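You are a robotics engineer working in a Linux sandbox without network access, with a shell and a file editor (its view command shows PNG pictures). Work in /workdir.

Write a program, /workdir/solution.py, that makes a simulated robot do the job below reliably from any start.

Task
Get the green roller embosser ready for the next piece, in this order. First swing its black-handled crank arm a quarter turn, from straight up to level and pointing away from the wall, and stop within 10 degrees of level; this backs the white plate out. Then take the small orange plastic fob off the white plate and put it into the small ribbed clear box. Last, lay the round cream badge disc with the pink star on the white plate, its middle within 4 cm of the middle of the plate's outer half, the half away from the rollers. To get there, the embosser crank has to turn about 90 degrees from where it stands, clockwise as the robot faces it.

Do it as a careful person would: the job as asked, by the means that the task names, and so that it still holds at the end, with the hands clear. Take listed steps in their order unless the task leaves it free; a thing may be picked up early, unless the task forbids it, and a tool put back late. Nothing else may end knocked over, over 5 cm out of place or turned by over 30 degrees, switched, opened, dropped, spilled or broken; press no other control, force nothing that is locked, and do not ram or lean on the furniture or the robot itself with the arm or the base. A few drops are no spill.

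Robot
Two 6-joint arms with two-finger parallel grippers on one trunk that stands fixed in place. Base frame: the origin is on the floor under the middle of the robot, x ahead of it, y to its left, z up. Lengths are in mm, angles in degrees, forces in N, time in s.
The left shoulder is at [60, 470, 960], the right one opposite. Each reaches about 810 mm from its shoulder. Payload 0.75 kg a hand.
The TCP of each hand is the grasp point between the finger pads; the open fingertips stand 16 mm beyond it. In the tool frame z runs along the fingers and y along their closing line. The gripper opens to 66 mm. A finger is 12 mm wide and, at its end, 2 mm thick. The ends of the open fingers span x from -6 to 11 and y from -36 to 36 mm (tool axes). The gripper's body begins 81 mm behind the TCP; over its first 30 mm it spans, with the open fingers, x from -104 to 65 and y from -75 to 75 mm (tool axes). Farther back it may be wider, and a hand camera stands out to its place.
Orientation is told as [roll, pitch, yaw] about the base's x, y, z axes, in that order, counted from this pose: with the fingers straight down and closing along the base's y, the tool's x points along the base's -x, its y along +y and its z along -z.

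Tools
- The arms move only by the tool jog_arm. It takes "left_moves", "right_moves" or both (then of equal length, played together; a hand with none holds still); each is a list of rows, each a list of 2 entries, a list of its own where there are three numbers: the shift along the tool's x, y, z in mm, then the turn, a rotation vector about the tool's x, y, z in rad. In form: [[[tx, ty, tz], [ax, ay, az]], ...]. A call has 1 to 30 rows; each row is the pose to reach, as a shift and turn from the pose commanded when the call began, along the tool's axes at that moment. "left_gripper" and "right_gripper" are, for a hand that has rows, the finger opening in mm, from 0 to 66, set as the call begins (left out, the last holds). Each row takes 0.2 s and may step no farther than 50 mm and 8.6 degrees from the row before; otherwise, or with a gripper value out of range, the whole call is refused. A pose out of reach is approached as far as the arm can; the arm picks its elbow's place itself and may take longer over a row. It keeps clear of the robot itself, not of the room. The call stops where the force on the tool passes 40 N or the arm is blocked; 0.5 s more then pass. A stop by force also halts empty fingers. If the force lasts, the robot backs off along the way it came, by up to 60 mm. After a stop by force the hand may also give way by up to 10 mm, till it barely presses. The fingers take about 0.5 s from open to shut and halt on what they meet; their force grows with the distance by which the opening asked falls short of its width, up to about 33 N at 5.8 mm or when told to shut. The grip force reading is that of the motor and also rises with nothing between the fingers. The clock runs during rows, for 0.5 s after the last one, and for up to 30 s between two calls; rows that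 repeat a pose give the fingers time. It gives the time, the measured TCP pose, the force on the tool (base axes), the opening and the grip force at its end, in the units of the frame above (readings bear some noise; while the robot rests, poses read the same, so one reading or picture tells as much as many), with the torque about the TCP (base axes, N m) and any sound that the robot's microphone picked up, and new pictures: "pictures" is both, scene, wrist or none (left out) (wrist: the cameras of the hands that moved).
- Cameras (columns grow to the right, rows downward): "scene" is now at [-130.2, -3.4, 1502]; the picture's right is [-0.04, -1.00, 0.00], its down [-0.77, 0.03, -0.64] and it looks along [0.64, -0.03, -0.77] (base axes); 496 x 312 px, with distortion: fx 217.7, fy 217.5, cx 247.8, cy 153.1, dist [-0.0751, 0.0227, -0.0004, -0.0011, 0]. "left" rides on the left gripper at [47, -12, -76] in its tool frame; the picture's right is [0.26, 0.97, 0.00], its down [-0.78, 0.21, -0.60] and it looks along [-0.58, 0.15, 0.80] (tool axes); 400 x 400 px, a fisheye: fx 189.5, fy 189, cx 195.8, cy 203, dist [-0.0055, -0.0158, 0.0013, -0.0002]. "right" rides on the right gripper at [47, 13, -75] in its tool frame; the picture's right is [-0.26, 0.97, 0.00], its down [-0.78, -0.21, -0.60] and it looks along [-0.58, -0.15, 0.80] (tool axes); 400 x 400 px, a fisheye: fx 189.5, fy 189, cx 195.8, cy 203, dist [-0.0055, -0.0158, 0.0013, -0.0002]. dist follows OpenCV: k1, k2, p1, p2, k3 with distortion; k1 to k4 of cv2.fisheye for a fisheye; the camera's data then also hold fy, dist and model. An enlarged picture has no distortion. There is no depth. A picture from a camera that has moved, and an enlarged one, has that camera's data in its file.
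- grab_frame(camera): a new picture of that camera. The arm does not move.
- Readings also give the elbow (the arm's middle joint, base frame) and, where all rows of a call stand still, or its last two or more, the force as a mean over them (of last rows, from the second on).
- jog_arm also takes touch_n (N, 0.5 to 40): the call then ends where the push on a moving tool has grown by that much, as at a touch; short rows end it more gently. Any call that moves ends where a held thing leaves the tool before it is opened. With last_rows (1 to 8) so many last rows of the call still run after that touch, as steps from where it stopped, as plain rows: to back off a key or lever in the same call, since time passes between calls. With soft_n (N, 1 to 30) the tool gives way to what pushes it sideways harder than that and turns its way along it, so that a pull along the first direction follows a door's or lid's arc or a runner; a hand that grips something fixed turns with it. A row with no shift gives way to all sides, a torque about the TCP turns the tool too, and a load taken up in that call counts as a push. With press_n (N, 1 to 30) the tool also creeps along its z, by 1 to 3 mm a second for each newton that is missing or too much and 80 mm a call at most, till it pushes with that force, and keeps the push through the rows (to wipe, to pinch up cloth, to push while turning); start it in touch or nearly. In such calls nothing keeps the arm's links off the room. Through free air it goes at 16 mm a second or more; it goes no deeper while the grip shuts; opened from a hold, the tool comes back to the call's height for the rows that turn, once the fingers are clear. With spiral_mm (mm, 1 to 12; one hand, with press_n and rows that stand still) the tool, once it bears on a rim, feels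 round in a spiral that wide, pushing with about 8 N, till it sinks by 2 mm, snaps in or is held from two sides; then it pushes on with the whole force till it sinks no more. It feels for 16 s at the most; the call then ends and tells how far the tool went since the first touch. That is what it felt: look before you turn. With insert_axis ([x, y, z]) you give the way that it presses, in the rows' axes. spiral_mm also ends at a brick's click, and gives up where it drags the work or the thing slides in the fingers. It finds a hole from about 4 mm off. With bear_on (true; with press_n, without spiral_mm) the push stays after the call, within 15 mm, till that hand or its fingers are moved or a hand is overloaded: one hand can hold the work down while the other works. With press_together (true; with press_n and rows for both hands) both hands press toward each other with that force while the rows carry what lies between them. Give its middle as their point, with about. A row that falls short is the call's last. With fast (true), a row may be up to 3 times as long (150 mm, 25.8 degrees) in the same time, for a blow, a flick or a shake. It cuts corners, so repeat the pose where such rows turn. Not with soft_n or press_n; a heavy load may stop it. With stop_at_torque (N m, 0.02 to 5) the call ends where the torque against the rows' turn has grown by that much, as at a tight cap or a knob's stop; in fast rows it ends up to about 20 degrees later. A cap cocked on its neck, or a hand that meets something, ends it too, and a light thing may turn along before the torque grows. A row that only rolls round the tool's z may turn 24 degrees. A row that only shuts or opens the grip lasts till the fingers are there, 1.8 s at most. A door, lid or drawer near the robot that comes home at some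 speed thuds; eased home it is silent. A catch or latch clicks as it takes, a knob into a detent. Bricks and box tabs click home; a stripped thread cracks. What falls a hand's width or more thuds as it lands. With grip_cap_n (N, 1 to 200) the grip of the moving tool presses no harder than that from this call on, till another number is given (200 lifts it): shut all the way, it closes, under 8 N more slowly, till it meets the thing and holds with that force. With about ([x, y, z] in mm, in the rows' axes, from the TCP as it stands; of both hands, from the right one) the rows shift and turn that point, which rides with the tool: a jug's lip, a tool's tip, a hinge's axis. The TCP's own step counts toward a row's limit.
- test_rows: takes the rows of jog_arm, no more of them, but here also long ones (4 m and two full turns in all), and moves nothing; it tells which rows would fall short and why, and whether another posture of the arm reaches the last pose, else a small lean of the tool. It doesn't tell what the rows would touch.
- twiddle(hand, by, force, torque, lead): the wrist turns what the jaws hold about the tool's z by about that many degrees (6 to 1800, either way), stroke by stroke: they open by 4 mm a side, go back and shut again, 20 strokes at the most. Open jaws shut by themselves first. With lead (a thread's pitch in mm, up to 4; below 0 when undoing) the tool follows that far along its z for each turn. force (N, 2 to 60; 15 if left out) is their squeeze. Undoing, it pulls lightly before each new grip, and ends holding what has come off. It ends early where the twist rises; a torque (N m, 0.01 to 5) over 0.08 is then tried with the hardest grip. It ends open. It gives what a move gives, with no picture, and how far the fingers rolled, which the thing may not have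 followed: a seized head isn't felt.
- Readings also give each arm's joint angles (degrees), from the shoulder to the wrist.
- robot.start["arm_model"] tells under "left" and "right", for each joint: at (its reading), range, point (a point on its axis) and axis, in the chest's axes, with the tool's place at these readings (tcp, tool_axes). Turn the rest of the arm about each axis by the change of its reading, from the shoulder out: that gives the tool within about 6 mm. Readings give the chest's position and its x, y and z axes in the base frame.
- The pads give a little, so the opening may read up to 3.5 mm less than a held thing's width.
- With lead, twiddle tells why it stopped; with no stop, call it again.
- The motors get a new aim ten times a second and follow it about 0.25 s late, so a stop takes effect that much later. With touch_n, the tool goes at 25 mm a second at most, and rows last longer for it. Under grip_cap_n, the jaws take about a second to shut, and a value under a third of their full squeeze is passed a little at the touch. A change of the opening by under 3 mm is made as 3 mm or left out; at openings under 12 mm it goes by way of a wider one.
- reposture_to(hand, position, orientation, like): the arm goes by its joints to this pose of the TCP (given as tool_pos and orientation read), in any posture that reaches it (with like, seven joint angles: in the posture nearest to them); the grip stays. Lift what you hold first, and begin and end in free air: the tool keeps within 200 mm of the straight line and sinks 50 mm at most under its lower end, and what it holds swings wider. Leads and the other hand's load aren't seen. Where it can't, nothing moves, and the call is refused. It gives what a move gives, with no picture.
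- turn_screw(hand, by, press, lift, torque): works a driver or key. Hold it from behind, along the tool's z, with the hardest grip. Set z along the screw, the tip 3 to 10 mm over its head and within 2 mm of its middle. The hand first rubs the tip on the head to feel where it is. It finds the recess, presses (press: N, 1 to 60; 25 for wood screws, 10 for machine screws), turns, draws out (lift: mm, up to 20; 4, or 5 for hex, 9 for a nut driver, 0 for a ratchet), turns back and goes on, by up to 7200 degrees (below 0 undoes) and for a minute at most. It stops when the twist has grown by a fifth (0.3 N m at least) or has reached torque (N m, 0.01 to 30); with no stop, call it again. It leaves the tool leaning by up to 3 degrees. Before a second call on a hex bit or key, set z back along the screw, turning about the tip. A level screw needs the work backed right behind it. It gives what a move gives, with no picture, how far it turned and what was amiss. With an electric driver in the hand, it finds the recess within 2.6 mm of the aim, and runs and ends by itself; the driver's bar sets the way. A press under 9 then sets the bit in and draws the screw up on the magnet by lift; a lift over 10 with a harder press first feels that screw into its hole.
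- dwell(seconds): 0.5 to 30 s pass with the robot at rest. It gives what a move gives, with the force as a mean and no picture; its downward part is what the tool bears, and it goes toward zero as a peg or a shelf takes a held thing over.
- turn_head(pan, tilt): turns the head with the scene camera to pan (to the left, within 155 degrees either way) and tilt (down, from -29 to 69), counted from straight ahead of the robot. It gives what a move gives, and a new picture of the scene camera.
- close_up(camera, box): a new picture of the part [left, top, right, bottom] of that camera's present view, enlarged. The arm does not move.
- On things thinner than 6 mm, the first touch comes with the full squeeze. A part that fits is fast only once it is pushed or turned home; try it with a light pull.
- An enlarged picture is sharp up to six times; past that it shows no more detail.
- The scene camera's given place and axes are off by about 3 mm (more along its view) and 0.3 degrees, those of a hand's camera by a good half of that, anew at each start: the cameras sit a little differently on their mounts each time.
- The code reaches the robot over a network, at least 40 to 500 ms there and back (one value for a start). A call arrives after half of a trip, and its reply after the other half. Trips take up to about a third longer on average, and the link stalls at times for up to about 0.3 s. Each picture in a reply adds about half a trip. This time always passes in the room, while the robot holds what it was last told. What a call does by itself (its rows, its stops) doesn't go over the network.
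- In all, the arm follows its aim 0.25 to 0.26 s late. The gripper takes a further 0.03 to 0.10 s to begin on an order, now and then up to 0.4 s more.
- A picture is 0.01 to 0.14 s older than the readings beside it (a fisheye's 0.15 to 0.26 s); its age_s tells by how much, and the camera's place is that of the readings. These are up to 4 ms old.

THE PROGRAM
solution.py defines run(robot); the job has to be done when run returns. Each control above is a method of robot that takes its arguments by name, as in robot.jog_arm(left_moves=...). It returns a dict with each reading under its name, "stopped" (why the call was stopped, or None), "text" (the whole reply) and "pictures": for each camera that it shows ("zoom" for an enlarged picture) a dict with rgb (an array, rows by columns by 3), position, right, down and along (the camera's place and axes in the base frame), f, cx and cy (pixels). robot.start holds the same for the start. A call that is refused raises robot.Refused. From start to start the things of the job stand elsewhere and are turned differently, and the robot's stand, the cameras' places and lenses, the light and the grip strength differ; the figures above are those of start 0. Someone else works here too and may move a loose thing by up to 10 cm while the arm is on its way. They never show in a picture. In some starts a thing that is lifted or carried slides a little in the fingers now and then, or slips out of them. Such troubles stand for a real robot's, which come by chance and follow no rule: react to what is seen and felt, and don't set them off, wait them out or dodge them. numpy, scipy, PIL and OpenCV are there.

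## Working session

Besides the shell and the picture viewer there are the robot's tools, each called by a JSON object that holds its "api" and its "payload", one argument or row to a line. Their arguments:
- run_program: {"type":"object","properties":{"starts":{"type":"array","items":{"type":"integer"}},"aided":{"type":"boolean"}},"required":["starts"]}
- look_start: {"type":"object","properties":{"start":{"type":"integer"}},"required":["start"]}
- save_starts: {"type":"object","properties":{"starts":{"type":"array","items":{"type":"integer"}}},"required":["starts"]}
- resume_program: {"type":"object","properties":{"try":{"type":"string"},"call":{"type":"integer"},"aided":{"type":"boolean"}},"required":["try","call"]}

Start 0 reads:
t: 0.0
left_tool_pos: [303.0, 289.2, 1227.2]
left_orientation: [0.3, 0.3, 0.0]
left_ft_force: [-0.2, -0.1, -0.4]
left_torque: [0.01, -0.01, 0.01]
left_width: 65.9
left_grip_force: 0.1
left_joint angles: [36.7, -1.0, 0.0, 57.4, 0.0, 124.1, 36.6]
left_elbow: [104.2, 437.0, 1261.0]
right_tool_pos: [300.4, -470.5, 1158.3]
right_orientation: [-0.1, 0.4, -0.3]
right_ft_force: [-0.2, 0.5, 0.1]
right_torque: [0.05, -0.04, 0.02]
right_width: 65.9
right_grip_force: 0.0
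right_joint angles: [0.0, -19.3, 0.0, 90.8, -0.1, 108.9, 0.2]
right_elbow: [16.9, -470.1, 1263.0]
chest position: [-0.1, 0.0, 960.1]
chest axes: [[1.0, 0.0, 0.0], [0.0, 1.0, 0.0], [0.0, 0.0, 1.0]]
head pan, tilt: [-2.6, 50.1]
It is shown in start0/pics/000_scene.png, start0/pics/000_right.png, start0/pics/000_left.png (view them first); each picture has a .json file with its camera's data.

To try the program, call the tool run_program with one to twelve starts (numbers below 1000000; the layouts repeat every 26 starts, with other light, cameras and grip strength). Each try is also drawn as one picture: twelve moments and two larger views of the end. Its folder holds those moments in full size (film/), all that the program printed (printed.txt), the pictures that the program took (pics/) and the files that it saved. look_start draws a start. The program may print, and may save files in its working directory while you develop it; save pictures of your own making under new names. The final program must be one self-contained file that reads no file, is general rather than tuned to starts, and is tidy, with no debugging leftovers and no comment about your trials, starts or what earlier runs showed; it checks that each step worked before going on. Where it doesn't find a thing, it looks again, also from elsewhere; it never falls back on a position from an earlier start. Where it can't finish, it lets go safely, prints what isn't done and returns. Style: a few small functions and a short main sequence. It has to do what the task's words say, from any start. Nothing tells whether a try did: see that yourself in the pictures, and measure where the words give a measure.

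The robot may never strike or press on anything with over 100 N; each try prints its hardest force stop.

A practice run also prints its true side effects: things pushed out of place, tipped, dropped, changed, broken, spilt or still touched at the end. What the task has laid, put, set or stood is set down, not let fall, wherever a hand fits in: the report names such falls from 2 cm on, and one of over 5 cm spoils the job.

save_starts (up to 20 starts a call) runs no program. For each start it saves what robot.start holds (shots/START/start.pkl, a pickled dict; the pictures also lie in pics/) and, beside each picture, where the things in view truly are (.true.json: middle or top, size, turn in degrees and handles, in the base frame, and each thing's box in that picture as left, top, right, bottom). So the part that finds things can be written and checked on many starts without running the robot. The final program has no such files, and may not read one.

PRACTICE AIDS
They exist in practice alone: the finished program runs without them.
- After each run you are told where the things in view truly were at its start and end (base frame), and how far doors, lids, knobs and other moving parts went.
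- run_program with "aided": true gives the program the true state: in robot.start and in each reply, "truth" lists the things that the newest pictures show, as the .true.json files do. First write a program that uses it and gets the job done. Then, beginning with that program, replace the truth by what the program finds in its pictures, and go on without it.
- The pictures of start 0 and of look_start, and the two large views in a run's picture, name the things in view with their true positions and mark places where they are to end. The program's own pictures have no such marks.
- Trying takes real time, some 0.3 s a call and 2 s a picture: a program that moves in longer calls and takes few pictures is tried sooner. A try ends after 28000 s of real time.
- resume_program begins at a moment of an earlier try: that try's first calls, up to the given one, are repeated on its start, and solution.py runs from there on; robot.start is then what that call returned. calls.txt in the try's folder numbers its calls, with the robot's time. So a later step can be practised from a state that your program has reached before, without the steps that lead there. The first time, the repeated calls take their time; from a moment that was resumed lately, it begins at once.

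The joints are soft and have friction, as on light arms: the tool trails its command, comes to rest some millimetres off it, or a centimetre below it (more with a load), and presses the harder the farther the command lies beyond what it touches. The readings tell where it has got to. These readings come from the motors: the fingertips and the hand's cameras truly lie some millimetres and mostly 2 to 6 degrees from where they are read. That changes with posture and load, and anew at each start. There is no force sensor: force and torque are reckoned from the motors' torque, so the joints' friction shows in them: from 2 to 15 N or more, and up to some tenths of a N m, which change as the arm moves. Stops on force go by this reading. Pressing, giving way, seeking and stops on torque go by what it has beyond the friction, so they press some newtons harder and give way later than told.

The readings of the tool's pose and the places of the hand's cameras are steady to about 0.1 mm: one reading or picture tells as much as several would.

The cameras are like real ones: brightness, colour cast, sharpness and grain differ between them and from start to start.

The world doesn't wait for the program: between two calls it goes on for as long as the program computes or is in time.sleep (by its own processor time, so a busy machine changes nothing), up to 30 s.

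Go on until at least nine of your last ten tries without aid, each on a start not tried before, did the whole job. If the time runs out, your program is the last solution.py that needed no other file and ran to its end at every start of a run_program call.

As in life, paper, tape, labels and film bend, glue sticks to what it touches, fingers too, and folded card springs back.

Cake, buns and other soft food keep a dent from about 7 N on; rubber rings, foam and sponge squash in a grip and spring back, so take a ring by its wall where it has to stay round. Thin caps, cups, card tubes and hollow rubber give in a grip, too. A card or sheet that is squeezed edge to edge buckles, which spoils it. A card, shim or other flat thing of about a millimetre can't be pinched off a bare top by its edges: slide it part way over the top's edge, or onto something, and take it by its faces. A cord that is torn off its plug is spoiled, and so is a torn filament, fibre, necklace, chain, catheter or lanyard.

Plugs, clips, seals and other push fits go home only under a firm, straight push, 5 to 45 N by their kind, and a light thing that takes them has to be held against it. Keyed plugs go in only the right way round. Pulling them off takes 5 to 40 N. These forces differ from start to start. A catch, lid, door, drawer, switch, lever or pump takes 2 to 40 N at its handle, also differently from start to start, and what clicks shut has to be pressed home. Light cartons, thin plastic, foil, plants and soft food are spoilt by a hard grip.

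```bash
cd /workdir; ls -laR . | head -50; cat start0/pics/*.json; python3 -c "import sys, numpy, scipy, cv2, PIL; print(sys.version, numpy.__version__, scipy.__version__, cv2.__version__)"; nproc; free -g
```

```text
.:
total 16
drwxr-xr-x  4 agent agent 4096 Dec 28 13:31 .
drwxr-xr-x 22 root  root  4096 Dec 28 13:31 ..
drwxr-xr-x  2 agent agent 4096 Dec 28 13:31 pics
drwxr-xr-x  3 agent agent 4096 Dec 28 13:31 start0

./pics:
total 8
drwxr-xr-x 2 agent agent 4096 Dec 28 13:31 .
drwxr-xr-x 4 agent agent 4096 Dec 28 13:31 ..

./start0:
total 12
drwxr-xr-x 3 agent agent 4096 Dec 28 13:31 .
drwxr-xr-x 4 agent agent 4096 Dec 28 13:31 ..
drwxr-xr-x 2 agent agent 4096 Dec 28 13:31 pics

./start0/pics:
total 736
drwxr-xr-x 2 agent agent   4096 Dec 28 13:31 .
drwxr-xr-x 3 agent agent   4096 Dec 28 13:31 ..
-rw-r--r-- 1 agent agent    273 Jan  1  1970 000_left.json
-rw-r--r-- 1 agent agent 254079 Jan  1  1970 000_left.png
-rw-r--r-- 1 agent agent    275 Jan  1  1970 000_right.json
-rw-r--r-- 1 agent agent 224860 Jan  1  1970 000_right.png
-rw-r--r-- 1 agent agent    276 Jan  1  1970 000_scene.json
-rw-r--r-- 1 agent agent 249577 Jan  1  1970 000_scene.png
{"position": [256.7, 275.6, 1301.4], "right": [-0.2554, 0.9668, 0.0047], "down": [0.7792, 0.203, 0.5929], "along": [0.5723, 0.1551, -0.8052], "f": 189.5, "cx": 195.8, "cy": 203.0, "fy": 189.0, "dist": [-0.0055, -0.0158, 0.0013, -0.0002], "model": "fisheye", "age_s": 0.206}{"position": [253.7, -458.6, 1234.2], "right": [0.2605, 0.9655, -0.0052], "down": [0.7785, -0.207, 0.5925], "along": [0.571, -0.1584, -0.8055], "f": 189.5, "cx": 195.8, "cy": 203.0, "fy": 189.0, "dist": [-0.0055, -0.0158, 0.0013, -0.0002], "model": "fisheye", "age_s": 0.187}{"position": [-130.2, -3.4, 1502.0], "right": [-0.0448, -0.999, 0.0], "down": [-0.7665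, 0.0344, -0.6413], "along": [0.6407, -0.0288, -0.7673], "f": 217.7, "cx": 247.8, "cy": 153.1, "fy": 217.5, "dist": [-0.0751, 0.0227, -0.0004, -0.0011, 0], "model": "radial", "age_s": 0.028}3.13.15 (main, Aug  5 2026, 12:25:43) [GCC 15.3.0] 2.3.5 1.16.1 4.12.0
2
               total        used        free      shared  buff/cache   available
Mem:               3           0           3           0           0           3
Swap:              0           0           0
```

View /workdir/start0/pics/000_scene.png

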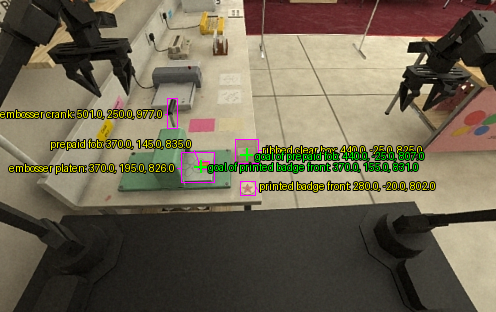

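View /workdir/start0/pics/000_right.png

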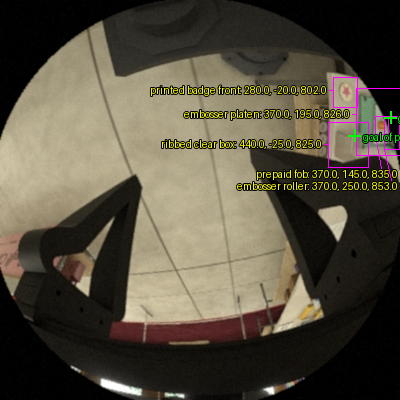

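View /workdir/start0/pics/000_left.png

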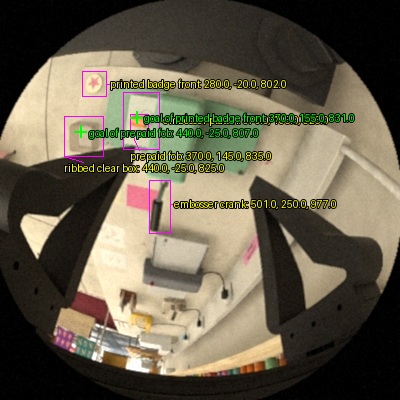

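{"api": "save_starts", "payload": {
  "starts": [0,1,2,3,4,5,6,7,8,9,10,11,12,13,14,15,16,17,18,19]
}}

```text
shots/0: start.pkl, pics/000_scene.true.json, pics/000_right.true.json, pics/000_left.true.json
shots/1: start.pkl, pics/000_scene.true.json, pics/000_right.true.json, pics/000_left.true.json
shots/2: start.pkl, pics/000_scene.true.json, pics/000_right.true.json, pics/000_left.true.json
shots/3: start.pkl, pics/000_scene.true.json, pics/000_right.true.json, pics/000_left.true.json
shots/4: start.pkl, pics/000_scene.true.json, pics/000_right.true.json, pics/000_left.true.json
shots/5: start.pkl, pics/000_scene.true.json, pics/000_right.true.json, pics/000_left.true.json
shots/6: start.pkl, pics/000_scene.true.json, pics/000_right.true.json, pics/000_left.true.json
shots/7: start.pkl, pics/000_scene.true.json, pics/000_right.true.json, pics/000_left.true.json
shots/8: start.pkl, pics/000_scene.true.json, pics/000_right.true.json, pics/000_left.true.json
shots/9: start.pkl, pics/000_scene.true.json, pics/000_right.true.json, pics/000_left.true.json
shots/10: start.pkl, pics/000_scene.true.json, pics/000_right.true.json, pics/000_left.true.json
shots/11: start.pkl, pics/000_scene.true.json, pics/000_right.true.json, pics/000_left.true.json
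shots/12: start.pkl, pics/000_scene.true.json, pics/000_right.true.json, pics/000_left.true.json
shots/13: start.pkl, pics/000_scene.true.json, pics/000_right.true.json, pics/000_left.true.json
shots/14: start.pkl, pics/000_scene.true.json, pics/000_right.true.json, pics/000_left.true.json
shots/15: start.pkl, pics/000_scene.true.json, pics/000_right.true.json, pics/000_left.true.json
shots/16: start.pkl, pics/000_scene.true.json, pics/000_right.true.json, pics/000_left.true.json
shots/17: start.pkl, pics/000_scene.true.json, pics/000_right.true.json, pics/000_left.true.json
shots/18: start.pkl, pics/000_scene.true.json, pics/000_right.true.json, pics/000_left.true.json
shots/19: start.pkl, pics/000_scene.true.json, pics/000_right.true.json, pics/000_left.true.json
```

{"api": "look_start", "payload": {
  "start": 1
}}

```text
t: 0.0
left_tool_pos: [297.4, 294.6, 1227.0]
left_orientation: [0.3, 0.4, -0.1]
left_ft_force: [-0.9, 0.5, 0.5]
left_torque: [-0.06, -0.02, -0.05]
left_width: 66.0
left_grip_force: 0.1
left_joint angles: [36.4, -2.6, 0.0, 59.3, 0.1, 123.8, 36.3]
left_elbow: [97.0, 443.2, 1262.1]
right_tool_pos: [300.8, -469.5, 1158.0]
right_orientation: [0.1, 0.4, 0.1]
right_ft_force: [0.4, -0.1, -0.2]
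right_torque: [-0.05, 0.01, 0.06]
right_width: 66.0
right_grip_force: 0.0
right_joint angles: [0.0, -19.2, 0.0, 90.8, 0.1, 108.9, -0.2]
right_elbow: [17.0, -470.0, 1263.0]
chest position: [0.3, -0.0, 960.0]
chest axes: [[1.0, 0.0, 0.0], [0.0, 1.0, 0.0], [0.0, 0.0, 1.0]]
head pan, tilt: [9.9, 49.1]
pictures: runs/002_start1/pics/000_scene.png, runs/002_start1/pics/000_right.png, runs/002_start1/pics/000_left.png
```

{"api": "save_starts", "payload": {
  "starts": [20,21,22,23,24,25,26,27,28,29,30,31,32,33,34,35,36,37,38,39]
}}

```text
shots/20: start.pkl, pics/000_scene.true.json, pics/000_right.true.json, pics/000_left.true.json
shots/21: start.pkl, pics/000_scene.true.json, pics/000_right.true.json, pics/000_left.true.json
shots/22: start.pkl, pics/000_scene.true.json, pics/000_right.true.json, pics/000_left.true.json
shots/23: start.pkl, pics/000_scene.true.json, pics/000_right.true.json, pics/000_left.true.json
shots/24: start.pkl, pics/000_scene.true.json, pics/000_right.true.json, pics/000_left.true.json
shots/25: start.pkl, pics/000_scene.true.json, pics/000_right.true.json, pics/000_left.true.json
shots/26: start.pkl, pics/000_scene.true.json, pics/000_right.true.json, pics/000_left.true.json
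shots/27: start.pkl, pics/000_scene.true.json, pics/000_right.true.json, pics/000_left.true.json
shots/28: start.pkl, pics/000_scene.true.json, pics/000_right.true.json, pics/000_left.true.json
shots/29: start.pkl, pics/000_scene.true.json, pics/000_right.true.json, pics/000_left.true.json
shots/30: start.pkl, pics/000_scene.true.json, pics/000_right.true.json, pics/000_left.true.json
shots/31: start.pkl, pics/000_scene.true.json, pics/000_right.true.json, pics/000_left.true.json
shots/32: start.pkl, pics/000_scene.true.json, pics/000_right.true.json, pics/000_left.true.json
shots/33: start.pkl, pics/000_scene.true.json, pics/000_right.true.json, pics/000_left.true.json
shots/34: start.pkl, pics/000_scene.true.json, pics/000_right.true.json, pics/000_left.true.json
shots/35: start.pkl, pics/000_scene.true.json, pics/000_right.true.json, pics/000_left.true.json
shots/36: start.pkl, pics/000_scene.true.json, pics/000_right.true.json, pics/000_left.true.json
shots/37: start.pkl, pics/000_scene.true.json, pics/000_right.true.json, pics/000_left.true.json
shots/38: start.pkl, pics/000_scene.true.json, pics/000_right.true.json, pics/000_left.true.json
shots/39: start.pkl, pics/000_scene.true.json, pics/000_right.true.json, pics/000_left.true.json
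```

```bash
cd /workdir; ls shots/0 shots/0/pics runs/*; cat shots/0/pics/000_scene.true.json; echo; cat shots/0/pics/000_left.true.json; echo; python3 -c "
import pickle
d=pickle.load(open('shots/0/start.pkl','rb'))
for k,v in d.items():
    if k=='pictures':
        for c,p in v.items(): print(c,{a:(b.shape if a=='rgb' else b) for a,b in p.items()})
    else: print(k,repr(v))
"
```

```text
runs/002_start1:
pics

shots/0:
pics
start.pkl

shots/0/pics:
000_left.json
000_left.png
000_left.true.json
000_right.json
000_right.png
000_right.true.json
000_scene.json
000_scene.png
000_scene.true.json
{"time_s": 0.0, "things": [{"name": "embosser crank", "centre": [501.0, 250.0, 977.0], "handles": [[525.0, 250.0, 1000.0]], "moves": "turns", "axis": [-1.0, 0.0, 0.0], "pivot": [460.0, 250.0, 925.0], "now": 180.0, "shut_open": [0.0, 720.0], "box": [167, 98, 177, 128]}, {"name": "prepaid fob", "centre": [370.0, 145.0, 835.0], "size": [42.0, 30.0, 9.0], "yaw": -90.0, "tilt": 0, "foot_top_z": [831.0, 840.0], "box": [198, 161, 209, 169]}, {"name": "ribbed clear box", "centre": [440.0, -25.0, 825.0], "size": [85.0, 85.0, 50.0], "yaw": -90.0, "tilt": 0, "foot_top_z": [800.0, 850.0], "box": [235, 139, 258, 163]}, {"name": "printed badge front", "centre": [280.0, -20.0, 802.0], "size": [58.0, 58.0, 4.0], "yaw": -90.0, "tilt": 0, "foot_top_z": [800.0, 804.0], "box": [240, 181, 255, 195]}, {"name": "embosser platen top", "top": [370.0, 195.0, 831.0], "size": [128.0, 160.0], "yaw": 0.0}, {"name": "embosser roller", "centre": [370.0, 250.0, 853.0], "moves": "turns", "axis": [1.0, 0.0, 0.0], "pivot": [370.0, 250.0, 853.0], "now": 143.2, "shut_open": [0.0, 360.0]}, {"name": "embosser platen", "centre": [370.0, 195.0, 826.0], "moves": "slides", "axis": [0.0, 1.0, 0.0], "now": 55.0, "shut_open":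 [0.0, 220.0], "box": [181, 152, 214, 182]}]}
{"time_s": 0.0, "things": [{"name": "embosser crank", "centre": [501.0, 250.0, 977.0], "handles": [[525.0, 250.0, 1000.0]], "moves": "turns", "axis": [-1.0, 0.0, 0.0], "pivot": [460.0, 250.0, 925.0], "now": 180.0, "shut_open": [0.0, 720.0], "box": [149, 180, 170, 233]}, {"name": "prepaid fob", "centre": [370.0, 145.0, 835.0], "size": [42.0, 30.0, 9.0], "yaw": -90.0, "tilt": 0, "foot_top_z": [831.0, 840.0], "box": [130, 114, 148, 130]}, {"name": "ribbed clear box", "centre": [440.0, -25.0, 825.0], "size": [85.0, 85.0, 50.0], "yaw": -90.0, "tilt": 0, "foot_top_z": [800.0, 850.0], "box": [64, 116, 103, 156]}, {"name": "printed badge front", "centre": [280.0, -20.0, 802.0], "size": [58.0, 58.0, 4.0], "yaw": -90.0, "tilt": 0, "foot_top_z": [800.0, 804.0], "box": [82, 71, 106, 96]}, {"name": "embosser platen top", "top": [370.0, 195.0, 831.0], "size": [128.0, 160.0], "yaw": 0.0}, {"name": "embosser roller", "centre": [370.0, 250.0, 853.0], "moves": "turns", "axis": [1.0, 0.0, 0.0], "pivot": [370.0, 250.0, 853.0], "now": 143.2, "shut_open": [0.0, 360.0]}, {"name": "embosser platen", "centre": [370.0, 195.0, 826.0], "moves": "slides", "axis": [0.0, 1.0, 0.0], "now": 55.0, "shut_open": [0.0, 220.0], "box": [123, 92, 159, 149]}]}
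stopped None
text 't: 0.0\nleft_tool_pos: [303.0, 289.2, 1227.2]\nleft_orientation: [0.3, 0.3, 0.0]\nleft_ft_force: [-0.2, -0.1, -0.4]\nleft_torque: [0.01, -0.01, 0.01]\nleft_width: 65.9\nleft_grip_force: 0.1\nleft_joint angles: [36.7, -1.0, 0.0, 57.4, 0.0, 124.1, 36.6]\nleft_elbow: [104.2, 437.0, 1261.0]\nright_tool_pos: [300.4, -470.5, 1158.3]\nright_orientation: [-0.1, 0.4, -0.3]\nright_ft_force: [-0.2, 0.5, 0.1]\nright_torque: [0.05, -0.04, 0.02]\nright_width: 65.9\nright_grip_force: 0.0\nright_joint angles: [0.0, -19.3, 0.0, 90.8, -0.1, 108.9, 0.2]\nright_elbow: [16.9, -470.1, 1263.0]\nchest position: [-0.1, 0.0, 960.1]\nchest axes: [[1.0, 0.0, 0.0], [0.0, 1.0, 0.0], [0.0, 0.0, 1.0]]\nhead pan, tilt: [-2.6, 50.1]'
t 0.0
left_tool_pos [303.0, 289.2, 1227.2]
left_orientation [0.3, 0.3, 0.0]
left_ft_force [-0.2, -0.1, -0.4]
left_torque [0.01, -0.01, 0.01]
left_width 65.9
left_grip_force 0.1
left_joint angles [36.7, -1.0, 0.0, 57.4, 0.0, 124.1, 36.6]
left_elbow [104.2, 437.0, 1261.0]
right_tool_pos [300.4, -470.5, 1158.3]
right_orientation [-0.1, 0.4, -0.3]
right_ft_force [-0.2, 0.5, 0.1]
right_torque [0.05, -0.04, 0.02]
right_width 65.9
right_grip_force 0.0
right_joint angles [0.0, -19.3, 0.0, 90.8, -0.1, 108.9, 0.2]
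right_elbow [16.9, -470.1, 1263.0]
chest position [-0.1, 0.0, 960.1]
chest axes [[1.0, 0.0, 0.0], [0.0, 1.0, 0.0], [0.0, 0.0, 1.0]]
head pan, tilt [-2.6, 50.1]
scene {'position': array([-130.2,   -3.4, 1502. ]), 'right': array([-0.0448, -0.999 ,  0.    ]), 'down': array([-0.7665,  0.0344, -0.6413]), 'along': array([ 0.6407, -0.0288, -0.7673]), 'f': 217.7, 'cx': 247.8, 'cy': 153.1, 'fy': 217.5, 'dist': array([-0.0751,  0.0227, -0.0004, -0.0011,  0.    ]), 'model': 'radial', 'age_s': 0.028, 'rgb': (312, 496, 3)}
right {'position': array([ 253.7, -458.6, 1234.2]), 'right': array([ 0.2605,  0.9655, -0.0052]), 'down': array([ 0.7785, -0.207 ,  0.5925]), 'along': array([ 0.571 , -0.1584, -0.8055]), 'f': 189.5, 'cx': 195.8, 'cy': 203.0, 'fy': 189.0, 'dist': array([-0.0055, -0.0158,  0.0013, -0.0002]), 'model': 'fisheye', 'age_s': 0.187, 'rgb': (400, 400, 3)}
left {'position': array([ 256.7,  275.6, 1301.4]), 'right': array([-0.2554,  0.9668,  0.0047]), 'down': array([0.7792, 0.203 , 0.5929]), 'along': array([ 0.5723,  0.1551, -0.8052]), 'f': 189.5, 'cx': 195.8, 'cy': 203.0, 'fy': 189.0, 'dist': array([-0.0055, -0.0158,  0.0013, -0.0002]), 'model': 'fisheye', 'age_s': 0.206, 'rgb': (400, 400, 3)}
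arm_model {'left': {'at': [36.68, -0.97, 0.0, 57.38, 0.0, 124.07, 36.61], 'range': [[-175.0, 175.0], [-104.0, 70.0], [0.0, 0.0], [2.0, 178.0], [-175.0, 175.0], [-105.0, 126.0], [-175.0, 175.0]], 'point': [[60.0, 470.0, -48.0], [60.0, 470.0, 0.0], [60.0, 470.0, 0.0], [103.7, 437.5, 301.0], [237.3, 337.9, 411.6], [304.1, 288.2, 466.9], [303.4, 288.7, 362.2]], 'axis': [[0.0, 0.0, -1.0], [0.5973, 0.802, 0.0], [0.0, 0.0, 0.0], [0.5973, 0.802, 0.0], [-0.6681, 0.4976, -0.5533], [0.5973, 0.802, -0.0001], [0.0067, -0.0049, 1.0]], 'slides': [False, False, False, False, False, False, False], 'tcp': [302.9, 289.2, 267.2], 'tool_axes': [[-1.0, 0.0005, 0.0059], [0.0005, 1.0, 0.0049], [-0.0059, 0.0049, -1.0]]}, 'right': {'at': [-0.02, -19.26, 0.0, 90.75, -0.12, 108.93, 0.19], 'range': [[-175.0, 175.0], [-104.0, 70.0], [0.0, 0.0], [2.0, 178.0], [-175.0, 175.0], [-105.0, 126.0], [-175.0, 175.0]], 'point': [[60.0, -470.0, -48.1], [60.0, -470.0, 0.0], [60.0, -470.0, 0.0], [17.3, -470.0, 302.9], [206.9, -470.0, 366.3], [301.8, -470.1, 398.1], [301.0, -470.3, 293.3]], 'axis': [[0.0, 0.0, 1.0], [0.0003, 1.0, 0.0], [0.0, 0.0, 0.0], [0.0003, 1.0, 0.0], [0.9483, -0.0003, 0.3173], [0.0009, 1.0, -0.0019], [-0.0075, -0.0019, -1.0]], 'slides': [False, False, False, False, False, False, False], 'tcp': [300.4, -470.5, 198.3], 'tool_axes': [[-1.0, 0.0051, 0.0066], [0.0051, 1.0, -0.0019], [-0.0067, -0.0019, -1.0]]}}
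```

```bash
cd /workdir; mkdir -p dev; cat > dev/summ.py <<'E'
import pickle, json, numpy as np
for s in range(40):
    d=pickle.load(open(f'shots/{s}/start.pkl','rb'))
    T={}
    for c in ['scene','left','right']:
        for t in json.load(open(f'shots/{s}/pics/000_{c}.true.json'))['things']:
            T.setdefault(t['name'],t)
    print(s,'L',d['left_tool_pos'],'R',d['right_tool_pos'],'head',d['head pan, tilt'], 'cam', d['pictures']['scene']['position'])
    for n,t in T.items():
        print('    ',n,{k:v for k,v in t.items() if k not in('name','box','moves','shut_open','tilt')})
E
python3 dev/summ.py | head -100
```

```text
0 L [303.0, 289.2, 1227.2] R [300.4, -470.5, 1158.3] head [-2.6, 50.1] cam [-130.2   -3.4 1502. ]
     embosser crank {'centre': [501.0, 250.0, 977.0], 'handles': [[525.0, 250.0, 1000.0]], 'axis': [-1.0, 0.0, 0.0], 'pivot': [460.0, 250.0, 925.0], 'now': 180.0}
     prepaid fob {'centre': [370.0, 145.0, 835.0], 'size': [42.0, 30.0, 9.0], 'yaw': -90.0, 'foot_top_z': [831.0, 840.0]}
     ribbed clear box {'centre': [440.0, -25.0, 825.0], 'size': [85.0, 85.0, 50.0], 'yaw': -90.0, 'foot_top_z': [800.0, 850.0]}
     printed badge front {'centre': [280.0, -20.0, 802.0], 'size': [58.0, 58.0, 4.0], 'yaw': -90.0, 'foot_top_z': [800.0, 804.0]}
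     embosser platen top {'top': [370.0, 195.0, 831.0], 'size': [128.0, 160.0], 'yaw': 0.0}
     embosser roller {'centre': [370.0, 250.0, 853.0], 'axis': [1.0, 0.0, 0.0], 'pivot': [370.0, 250.0, 853.0], 'now': 143.2}
     embosser platen {'centre': [370.0, 195.0, 826.0], 'axis': [0.0, 1.0, 0.0], 'now': 55.0}
1 L [297.4, 294.6, 1227.0] R [300.8, -469.5, 1158.0] head [9.9, 49.1] cam [-130.4   13.4 1503.3]
     embosser crank {'centre': [501.0, 250.0, 977.0], 'handles': [[525.0, 250.0, 1000.0]], 'axis': [-1.0, 0.0, 0.0], 'pivot': [460.0, 250.0, 925.0], 'now': 180.0}
     prepaid fob {'centre': [370.0, 145.0, 835.0], 'size': [42.0, 30.0, 9.0], 'yaw': -90.0, 'foot_top_z': [831.0, 840.0]}
     ribbed clear box {'centre': [440.0, -25.0, 825.0], 'size': [85.0, 85.0, 50.0], 'yaw': -90.0, 'foot_top_z': [800.0, 850.0]}
     printed badge front {'centre': [280.0, -20.0, 802.0], 'size': [58.0, 58.0, 4.0], 'yaw': -90.0, 'foot_top_z': [800.0, 804.0]}
     embosser platen top {'top': [370.0, 195.0, 831.0], 'size': [128.0, 160.0], 'yaw': 0.0}
     embosser platen {'centre': [370.0, 195.0, 826.0], 'axis': [0.0, 1.0, 0.0], 'now': 55.0}
2 L [260.1, 383.0, 1227.9] R [300.6, -470.4, 1158.1] head [25.1, 40.6] cam [-130.3   35.9 1515.5]
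     embosser crank {'centre': [501.0, 350.0, 977.0], 'handles': [[525.0, 350.0, 1000.0]], 'axis': [-1.0, 0.0, 0.0], 'pivot': [460.0, 350.0, 925.0], 'now': 180.0}
     prepaid fob {'centre': [370.0, 245.0, 835.0], 'size': [42.0, 30.0, 9.0], 'yaw': -90.0, 'foot_top_z': [831.0, 840.0]}
     ribbed clear box {'centre': [440.0, 75.0, 825.0], 'size': [85.0, 85.0, 50.0], 'yaw': -90.0, 'foot_top_z': [800.0, 850.0]}
     printed badge front {'centre': [280.0, 80.0, 802.0], 'size': [58.0, 58.0, 4.0], 'yaw': -90.0, 'foot_top_z': [800.0, 804.0]}
     embosser platen top {'top': [370.0, 295.0, 831.0], 'size': [128.0, 160.0], 'yaw': 0.0}
     embosser platen {'centre': [370.0, 295.0, 826.0], 'axis': [0.0, 1.0, 0.0], 'now': 55.0}
3 L [300.5, 470.2, 1158.1] R [300.2, -469.9, 1158.3] head [22.9, 53.4] cam [-139.1   28.6 1497.6]
     embosser crank {'centre': [501.0, 200.0, 977.0], 'handles': [[525.0, 200.0, 1000.0]], 'axis': [-1.0, 0.0, 0.0], 'pivot': [460.0, 200.0, 925.0], 'now': 180.0}
     prepaid fob {'centre': [370.0, 95.0, 835.0], 'size': [42.0, 30.0, 9.0], 'yaw': -90.0, 'foot_top_z': [831.0, 840.0]}
     ribbed clear box {'centre': [440.0, -75.0, 825.0], 'size': [85.0, 85.0, 50.0], 'yaw': -90.0, 'foot_top_z': [800.0, 850.0]}
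     printed badge front {'centre': [280.0, -70.0, 802.0], 'size': [58.0, 58.0, 4.0], 'yaw': -90.0, 'foot_top_z': [800.0, 804.0]}
     embosser platen top {'top': [370.0, 145.0, 831.0], 'size': [128.0, 160.0], 'yaw': 0.0}
     glitter shaker {'centre': [510.0, 534.0, 1278.0], 'size': [30.0, 30.0, 56.0], 'yaw': 8.0, 'foot_top_z': [1250.0, 1306.0]}
     taped case of key rings {'centre': [570.0, 605.0, 1310.0], 'size': [240.0, 52.0, 120.0], 'yaw': 0.0, 'foot_top_z': [1250.0, 1370.0]}
     embosser roller {'centre': [370.0, 200.0, 853.0], 'axis': [1.0, 0.0, 0.0], 'pivot': [370.0, 200.0, 853.0], 'now': 143.2}
4 L [300.5, 470.5, 1158.4] R [300.4, -470.6, 1158.7] head [-3.0, 52.3] cam [-132.3   -3.9 1499.1]
     embosser crank {'centre': [501.0, 200.0, 977.0], 'handles': [[525.0, 200.0, 1000.0]], 'axis': [-1.0, 0.0, 0.0], 'pivot': [460.0, 200.0, 925.0], 'now': 180.0}
     prepaid fob {'centre': [370.0, 95.0, 835.0], 'size': [42.0, 30.0, 9.0], 'yaw': -90.0, 'foot_top_z': [831.0, 840.0]}
     ribbed clear box {'centre': [440.0, -75.0, 825.0], 'size': [85.0, 85.0, 50.0], 'yaw': -90.0, 'foot_top_z': [800.0, 850.0]}
     printed badge front {'centre': [280.0, -70.0, 802.0], 'size': [58.0, 58.0, 4.0], 'yaw': -90.0, 'foot_top_z': [800.0, 804.0]}
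     embosser platen top {'top': [370.0, 145.0, 831.0], 'size': [128.0, 160.0], 'yaw': 0.0}
     glitter shaker {'centre': [510.0, 534.0, 1278.0], 'size': [30.0, 30.0, 56.0], 'yaw': 8.0, 'foot_top_z': [1250.0, 1306.0]}
     taped case of key rings {'centre': [570.0, 605.0, 1310.0], 'size': [240.0, 52.0, 120.0], 'yaw': 0.0, 'foot_top_z': [1250.0, 1370.0]}
     embosser roller {'centre': [370.0, 200.0, 853.0], 'axis': [1.0, 0.0, 0.0], 'pivot': [370.0, 200.0, 853.0], 'now': 143.2}
5 L [271.1, 318.5, 1226.9] R [300.6, -470.0, 1157.9] head [21.9, 50.3] cam [-135.8   28.7 1501.8]
     embosser crank {'centre': [501.0, 350.0, 977.0], 'handles': [[525.0, 350.0, 1000.0]], 'axis': [-1.0, 0.0, 0.0], 'pivot': [460.0, 350.0, 925.0], 'now': 180.0}
     prepaid fob {'centre': [370.0, 245.0, 835.0], 'size': [42.0, 30.0, 9.0], 'yaw': -90.0, 'foot_top_z': [831.0, 840.0]}
     ribbed clear box {'centre': [440.0, 75.0, 825.0], 'size': [85.0, 85.0, 50.0], 'yaw': -90.0, 'foot_top_z': [800.0, 850.0]}
     printed badge front {'centre': [280.0, 80.0, 802.0], 'size': [58.0, 58.0, 4.0], 'yaw': -90.0, 'foot_top_z': [800.0, 804.0]}
     embosser platen top {'top': [370.0, 295.0, 831.0], 'size': [128.0, 160.0], 'yaw': 0.0}
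     embosser platen {'centre': [370.0, 295.0, 826.0], 'axis': [0.0, 1.0, 0.0], 'now': 55.0}
6 L [300.3, 470.0, 1157.6] R [300.7, -470.0, 1158.9] head [18.6, 43.8] cam [-129.1   26.1 1510.7]
     embosser crank {'centre': [501.0, 200.0, 977.0], 'handles': [[525.0, 200.0, 1000.0]], 'axis': [-1.0, 0.0, 0.0], 'pivot': [460.0, 200.0, 925.0], 'now': 180.0}
     prepaid fob {'centre': [370.0, 95.0, 835.0], 'size': [42.0, 30.0, 9.0], 'yaw': -90.0, 'foot_top_z': [831.0, 840.0]}
     ribbed clear box {'centre': [440.0, -75.0, 825.0], 'size': [85.0, 85.0, 50.0], 'yaw': -90.0, 'foot_top_z': [800.0, 850.0]}
     printed badge front {'centre': [280.0, -70.0, 802.0], 'size': [58.0, 58.0, 4.0], 'yaw': -90.0, 'foot_top_z': [800.0, 804.0]}
     embosser platen top {'top': [370.0, 145.0, 831.0], 'size': [128.0, 160.0], 'yaw': 0.0}
     glitter shaker {'centre': [510.0, 534.0, 1278.0], 'size': [30.0, 30.0, 56.0], 'yaw': 8.0, 'foot_top_z': [1250.0, 1306.0]}
     taped case of key rings {'centre': [570.0, 605.0, 1310.0], 'size': [240.0, 52.0, 120.0], 'yaw': 0.0, 'foot_top_z': [1250.0, 1370.0]}
     embosser roller {'centre': [370.0, 200.0, 853.0], 'axis': [1.0, 0.0, 0.0], 'pivot': [370.0, 200.0, 853.0], 'now': 143.2}
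7 L [273.8, 225.2, 1227.1] R [300.4, -470.1, 1158.4] head [29.7, 41.7] cam [-134.2   41.6 1513.8]
     embosser crank {'centre': [501.0, 250.0, 977.0], 'handles': [[525.0, 250.0, 1000.0]], 'axis': [-1.0, 0.0, 0.0], 'pivot': [460.0, 250.0, 925.0], 'now': 180.0}
     prepaid fob {'centre': [370.0, 145.0, 835.0], 'size': [42.0, 30.0, 9.0], 'yaw': -90.0, 'foot_top_z': [831.0, 840.0]}
     ribbed clear box {'centre': [440.0, -25.0, 825.0], 'size': [85.0, 85.0, 50.0], 'yaw': -90.0, 'foot_top_z': [800.0, 850.0]}
     printed badge front {'centre': [280.0, -20.0, 802.0], 'size': [58.0, 58.0, 4.0], 'yaw': -90.0, 'foot_top_z': [800.0, 804.0]}
     embosser platen top {'top': [370.0, 195.0, 831.0], 'size': [128.0, 160.0], 'yaw': 0.0}
     embosser platen {'centre': [370.0, 195.0, 826.0], 'axis': [0.0, 1.0, 0.0], 'now': 55.0}
     glitter shaker {'centre': [510.0, 584.0, 1278.0], 'size': [30.0, 30.0, 56.0], 'yaw': 8.0, 'foot_top_z': [1250.0, 1306.0]}
8 L [300.3, 470.0, 1158.1] R [300.5, -470.5, 1158.2] head [0.7, 42.5] cam [-1.2380e+02  1.0000e+00  1.5126e+03]
     embosser crank {'centre': [551.0, 250.0, 977.0], 'handles': [[575.0, 250.0, 1000.0]], 'axis': [-1.0, 0.0, 0.0], 'pivot': [510.0, 250.0, 925.0], 'now': 180.0}
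     prepaid fob {'centre': [420.0, 145.0, 835.0], 'size': [42.0, 30.0, 9.0], 'yaw': -90.0, 'foot_top_z': [831.0, 840.0]}
     ribbed clear box {'centre': [490.0, -25.0, 825.0], 'size': [85.0, 85.0, 50.0], 'yaw': -90.0, 'foot_top_z': [800.0, 850.0]}
     printed badge front {'centre': [330.0, -20.0, 802.0], 'size': [58.0, 58.0, 4.0], 'yaw': -90.0, 'foot_top_z': [800.0, 804.0]}
     embosser platen top {'top': [420.0, 195.0, 831.0], 'size': [128.0, 160.0], 'yaw': 0.0}
     glitter shaker {'centre': [560.0, 584.0, 1278.0], 'size': [30.0, 30.0, 56.0], 'yaw': 8.0, 'foot_top_z': [1250.0, 1306.0]}
     taped case of key rings {'centre': [620.0, 655.0, 1310.0], 'size': [240.0, 52.0, 120.0], 'yaw': 0.0, 'foot_top_z': [1250.0, 1370.0]}
     embosser roller {'centre': [420.0, 250.0, 853.0], 'axis': [1.0, 0.0, 0.0], 'pivot': [420.0, 250.0, 853.0], 'now': 143.2}
     embosser platen {'centre': [420.0, 195.0, 826.0], 'axis': [0.0, 1.0, 0.0], 'now': 55.0}
9 L [284.4, 307.6, 1227.4] R [300.3, -469.6, 1158.8] head [28.1, 39.3] cam [-131.6   40.2 1517.3]
     embosser crank {'centre': [551.0, 300.0, 977.0], 'handles': [[575.0, 300.0, 1000.0]], 'axis': [-1.0, 0.0, 0.0], 'pivot': [510.0, 300.0, 925.0], 'now': 180.0}
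     prepaid fob {'centre': [420.0, 195.0, 835.0], 'size': [42.0, 30.0, 9.0], 'yaw': -90.0, 'foot_top_z': [831.0, 840.0]}
     ribbed clear box {'centre': [490.0, 25.0, 825.0], 'size': [85.0, 85.0, 50.0], 'yaw': -90.0, 'foot_top_z': [800.0, 850.0]}
     printed badge front {'centre': [330.0, 30.0, 802.0], 'size': [58.0, 58.0, 4.0], 'yaw': -90.0, 'foot_top_z': [800.0, 804.0]}
     embosser platen top {'top': [420.0, 245.0, 831.0], 'size': [128.0, 160.0], 'yaw': 0.0}
     embosser platen {'centre': [420.0, 245.0, 826.0], 'axis': [0.0, 1.0, 0.0], 'now': 55.0}
10 L [300.5, 468.6, 1159.8] R [300.5, -470.2, 1158.3] head [18.3, 52.6] cam [-136.3   23.3 1498.6]
     embosser crank {'centre': [501.0, 200.0, 977.0], 'handles': [[525.0, 200.0, 1000.0]], 'axis': [-1.0, 0.0, 0.0], 'pivot': [460.0, 200.0, 925.0], 'now': 180.0}
     prepaid fob {'centre': [370.0, 95.0, 835.0], 'size': [42.0, 30.0, 9.0], 'yaw': -90.0, 'foot_top_z': [831.0, 840.0]}
     ribbed clear box {'centre': [440.0, -75.0, 825.0], 'size': [85.0, 85.0, 50.0], 'yaw': -90.0, 'foot_top_z': [800.0, 850.0]}
     printed badge front {'centre': [280.0, -70.0, 802.0], 'size': [58.0, 58.0, 4.0], 'yaw': -90.0, 'foot_top_z': [800.0, 804.0]}
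     embosser platen top {'top': [370.0, 145.0, 831.0], 'size': [128.0, 160.0], 'yaw': 0.0}
     glitter shaker {'centre': [510.0, 534.0, 1278.0], 'size': [30.0, 30.0, 56.0], 'yaw': 8.0, 'foot_top_z': [1250.0, 1306.0]}
     taped case of key rings {'centre': [570.0, 605.0, 1310.0], 'size': [240.0, 52.0, 120.0], 'yaw': 0.0, 'foot_top_z': [1250.0, 1370.0]}
     embosser roller {'centre': [370.0, 200.0, 853.0], 'axis': [1.0, 0.0, 0.0], 'pivot': [370.0, 200.0, 853.0], 'now': 143.2}
11 L [300.7, 469.4, 1158.3] R [300.4, -470.2, 1158.6] head [6.6, 40.7] cam [-123.     9.7 1515.3]
     embosser crank {'centre': [501.0, 200.0, 977.0], 'handles': [[525.0, 200.0, 1000.0]], 'axis': [-1.0, 0.0, 0.0], 'pivot': [460.0, 200.0, 925.0], 'now': 180.0}
     prepaid fob {'centre': [370.0, 95.0, 835.0], 'size': [42.0, 30.0, 9.0], 'yaw': -90.0, 'foot_top_z': [831.0, 840.0]}
     ribbed clear box {'centre': [440.0, -75.0, 825.0], 'size': [85.0, 85.0, 50.0], 'yaw': -90.0, 'foot_top_z': [800.0, 850.0]}
     printed badge front {'centre': [280.0, -70.0, 802.0], 'size': [58.0, 58.0, 4.0], 'yaw': -90.0, 'foot_top_z': [800.0, 804.0]}
     embosser platen top {'top': [370.0, 145.0, 831.0], 'size': [128.0, 160.0], 'yaw': 0.0}
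     glitter shaker {'centre': [510.0, 534.0, 1278.0], 'size': [30.0, 30.0, 56.0], 'yaw': 8.0, 'foot_top_z': [1250.0, 1306.0]}
     taped case of key rings {'centre': [570.0, 605.0, 1310.0], 'size': [240.0, 52.0, 120.0], 'yaw': 0.0, 'foot_top_z': [1250.0, 1370.0]}
     embosser roller {'centre': [370.0, 200.0, 853.0], 'axis': [1.0, 0.0, 0.0], 'pivot': [370.0, 200.0, 853.0], 'now': 143.2}
12 L [300.5, 291.6, 1226.7] R [300.9, -469.7, 1158.2] head [8.0, 46.7] cam [-127.9   11.1 1506.6]Traceback (most recent call last):
  File "/workdir/dev/summ.py", line 10, in <module>
    print('    ',n,{k:v for k,v in t.items() if k not in('name','box','moves','shut_open','tilt')})
    ~~~~~^^^^^^^^^^^^^^^^^^^^^^^^^^^^^^^^^^^^^^^^^^^^^^^^^^^^^^^^^^^^^^^^^^^^^^^^^^^^^^^^^^^^^^^^^^
BrokenPipeError: [Errno 32] Broken pipe
```

```bash
cd /workdir; cat > dev/mont.py <<'E'
import pickle, numpy as np, cv2
ims=[]
for s in range(26):
    d=pickle.load(open(f'shots/{s}/start.pkl','rb'))
    im=d['pictures']['scene']['rgb'].copy()
    cv2.putText(im,str(s),(5,300),0,0.8,(255,255,0),2)
    ims.append(im)
ims+= [ims[0]*0]
for k in range(3):
    a=ims[k*9:k*9+9]
    M=np.vstack([np.hstack(a[i*3:i*3+3]) for i in range(3)])
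    cv2.imwrite(f'dev/m{k}.png',M[...,::-1])
E
python3 dev/mont.py
```

```text
(no output)
```

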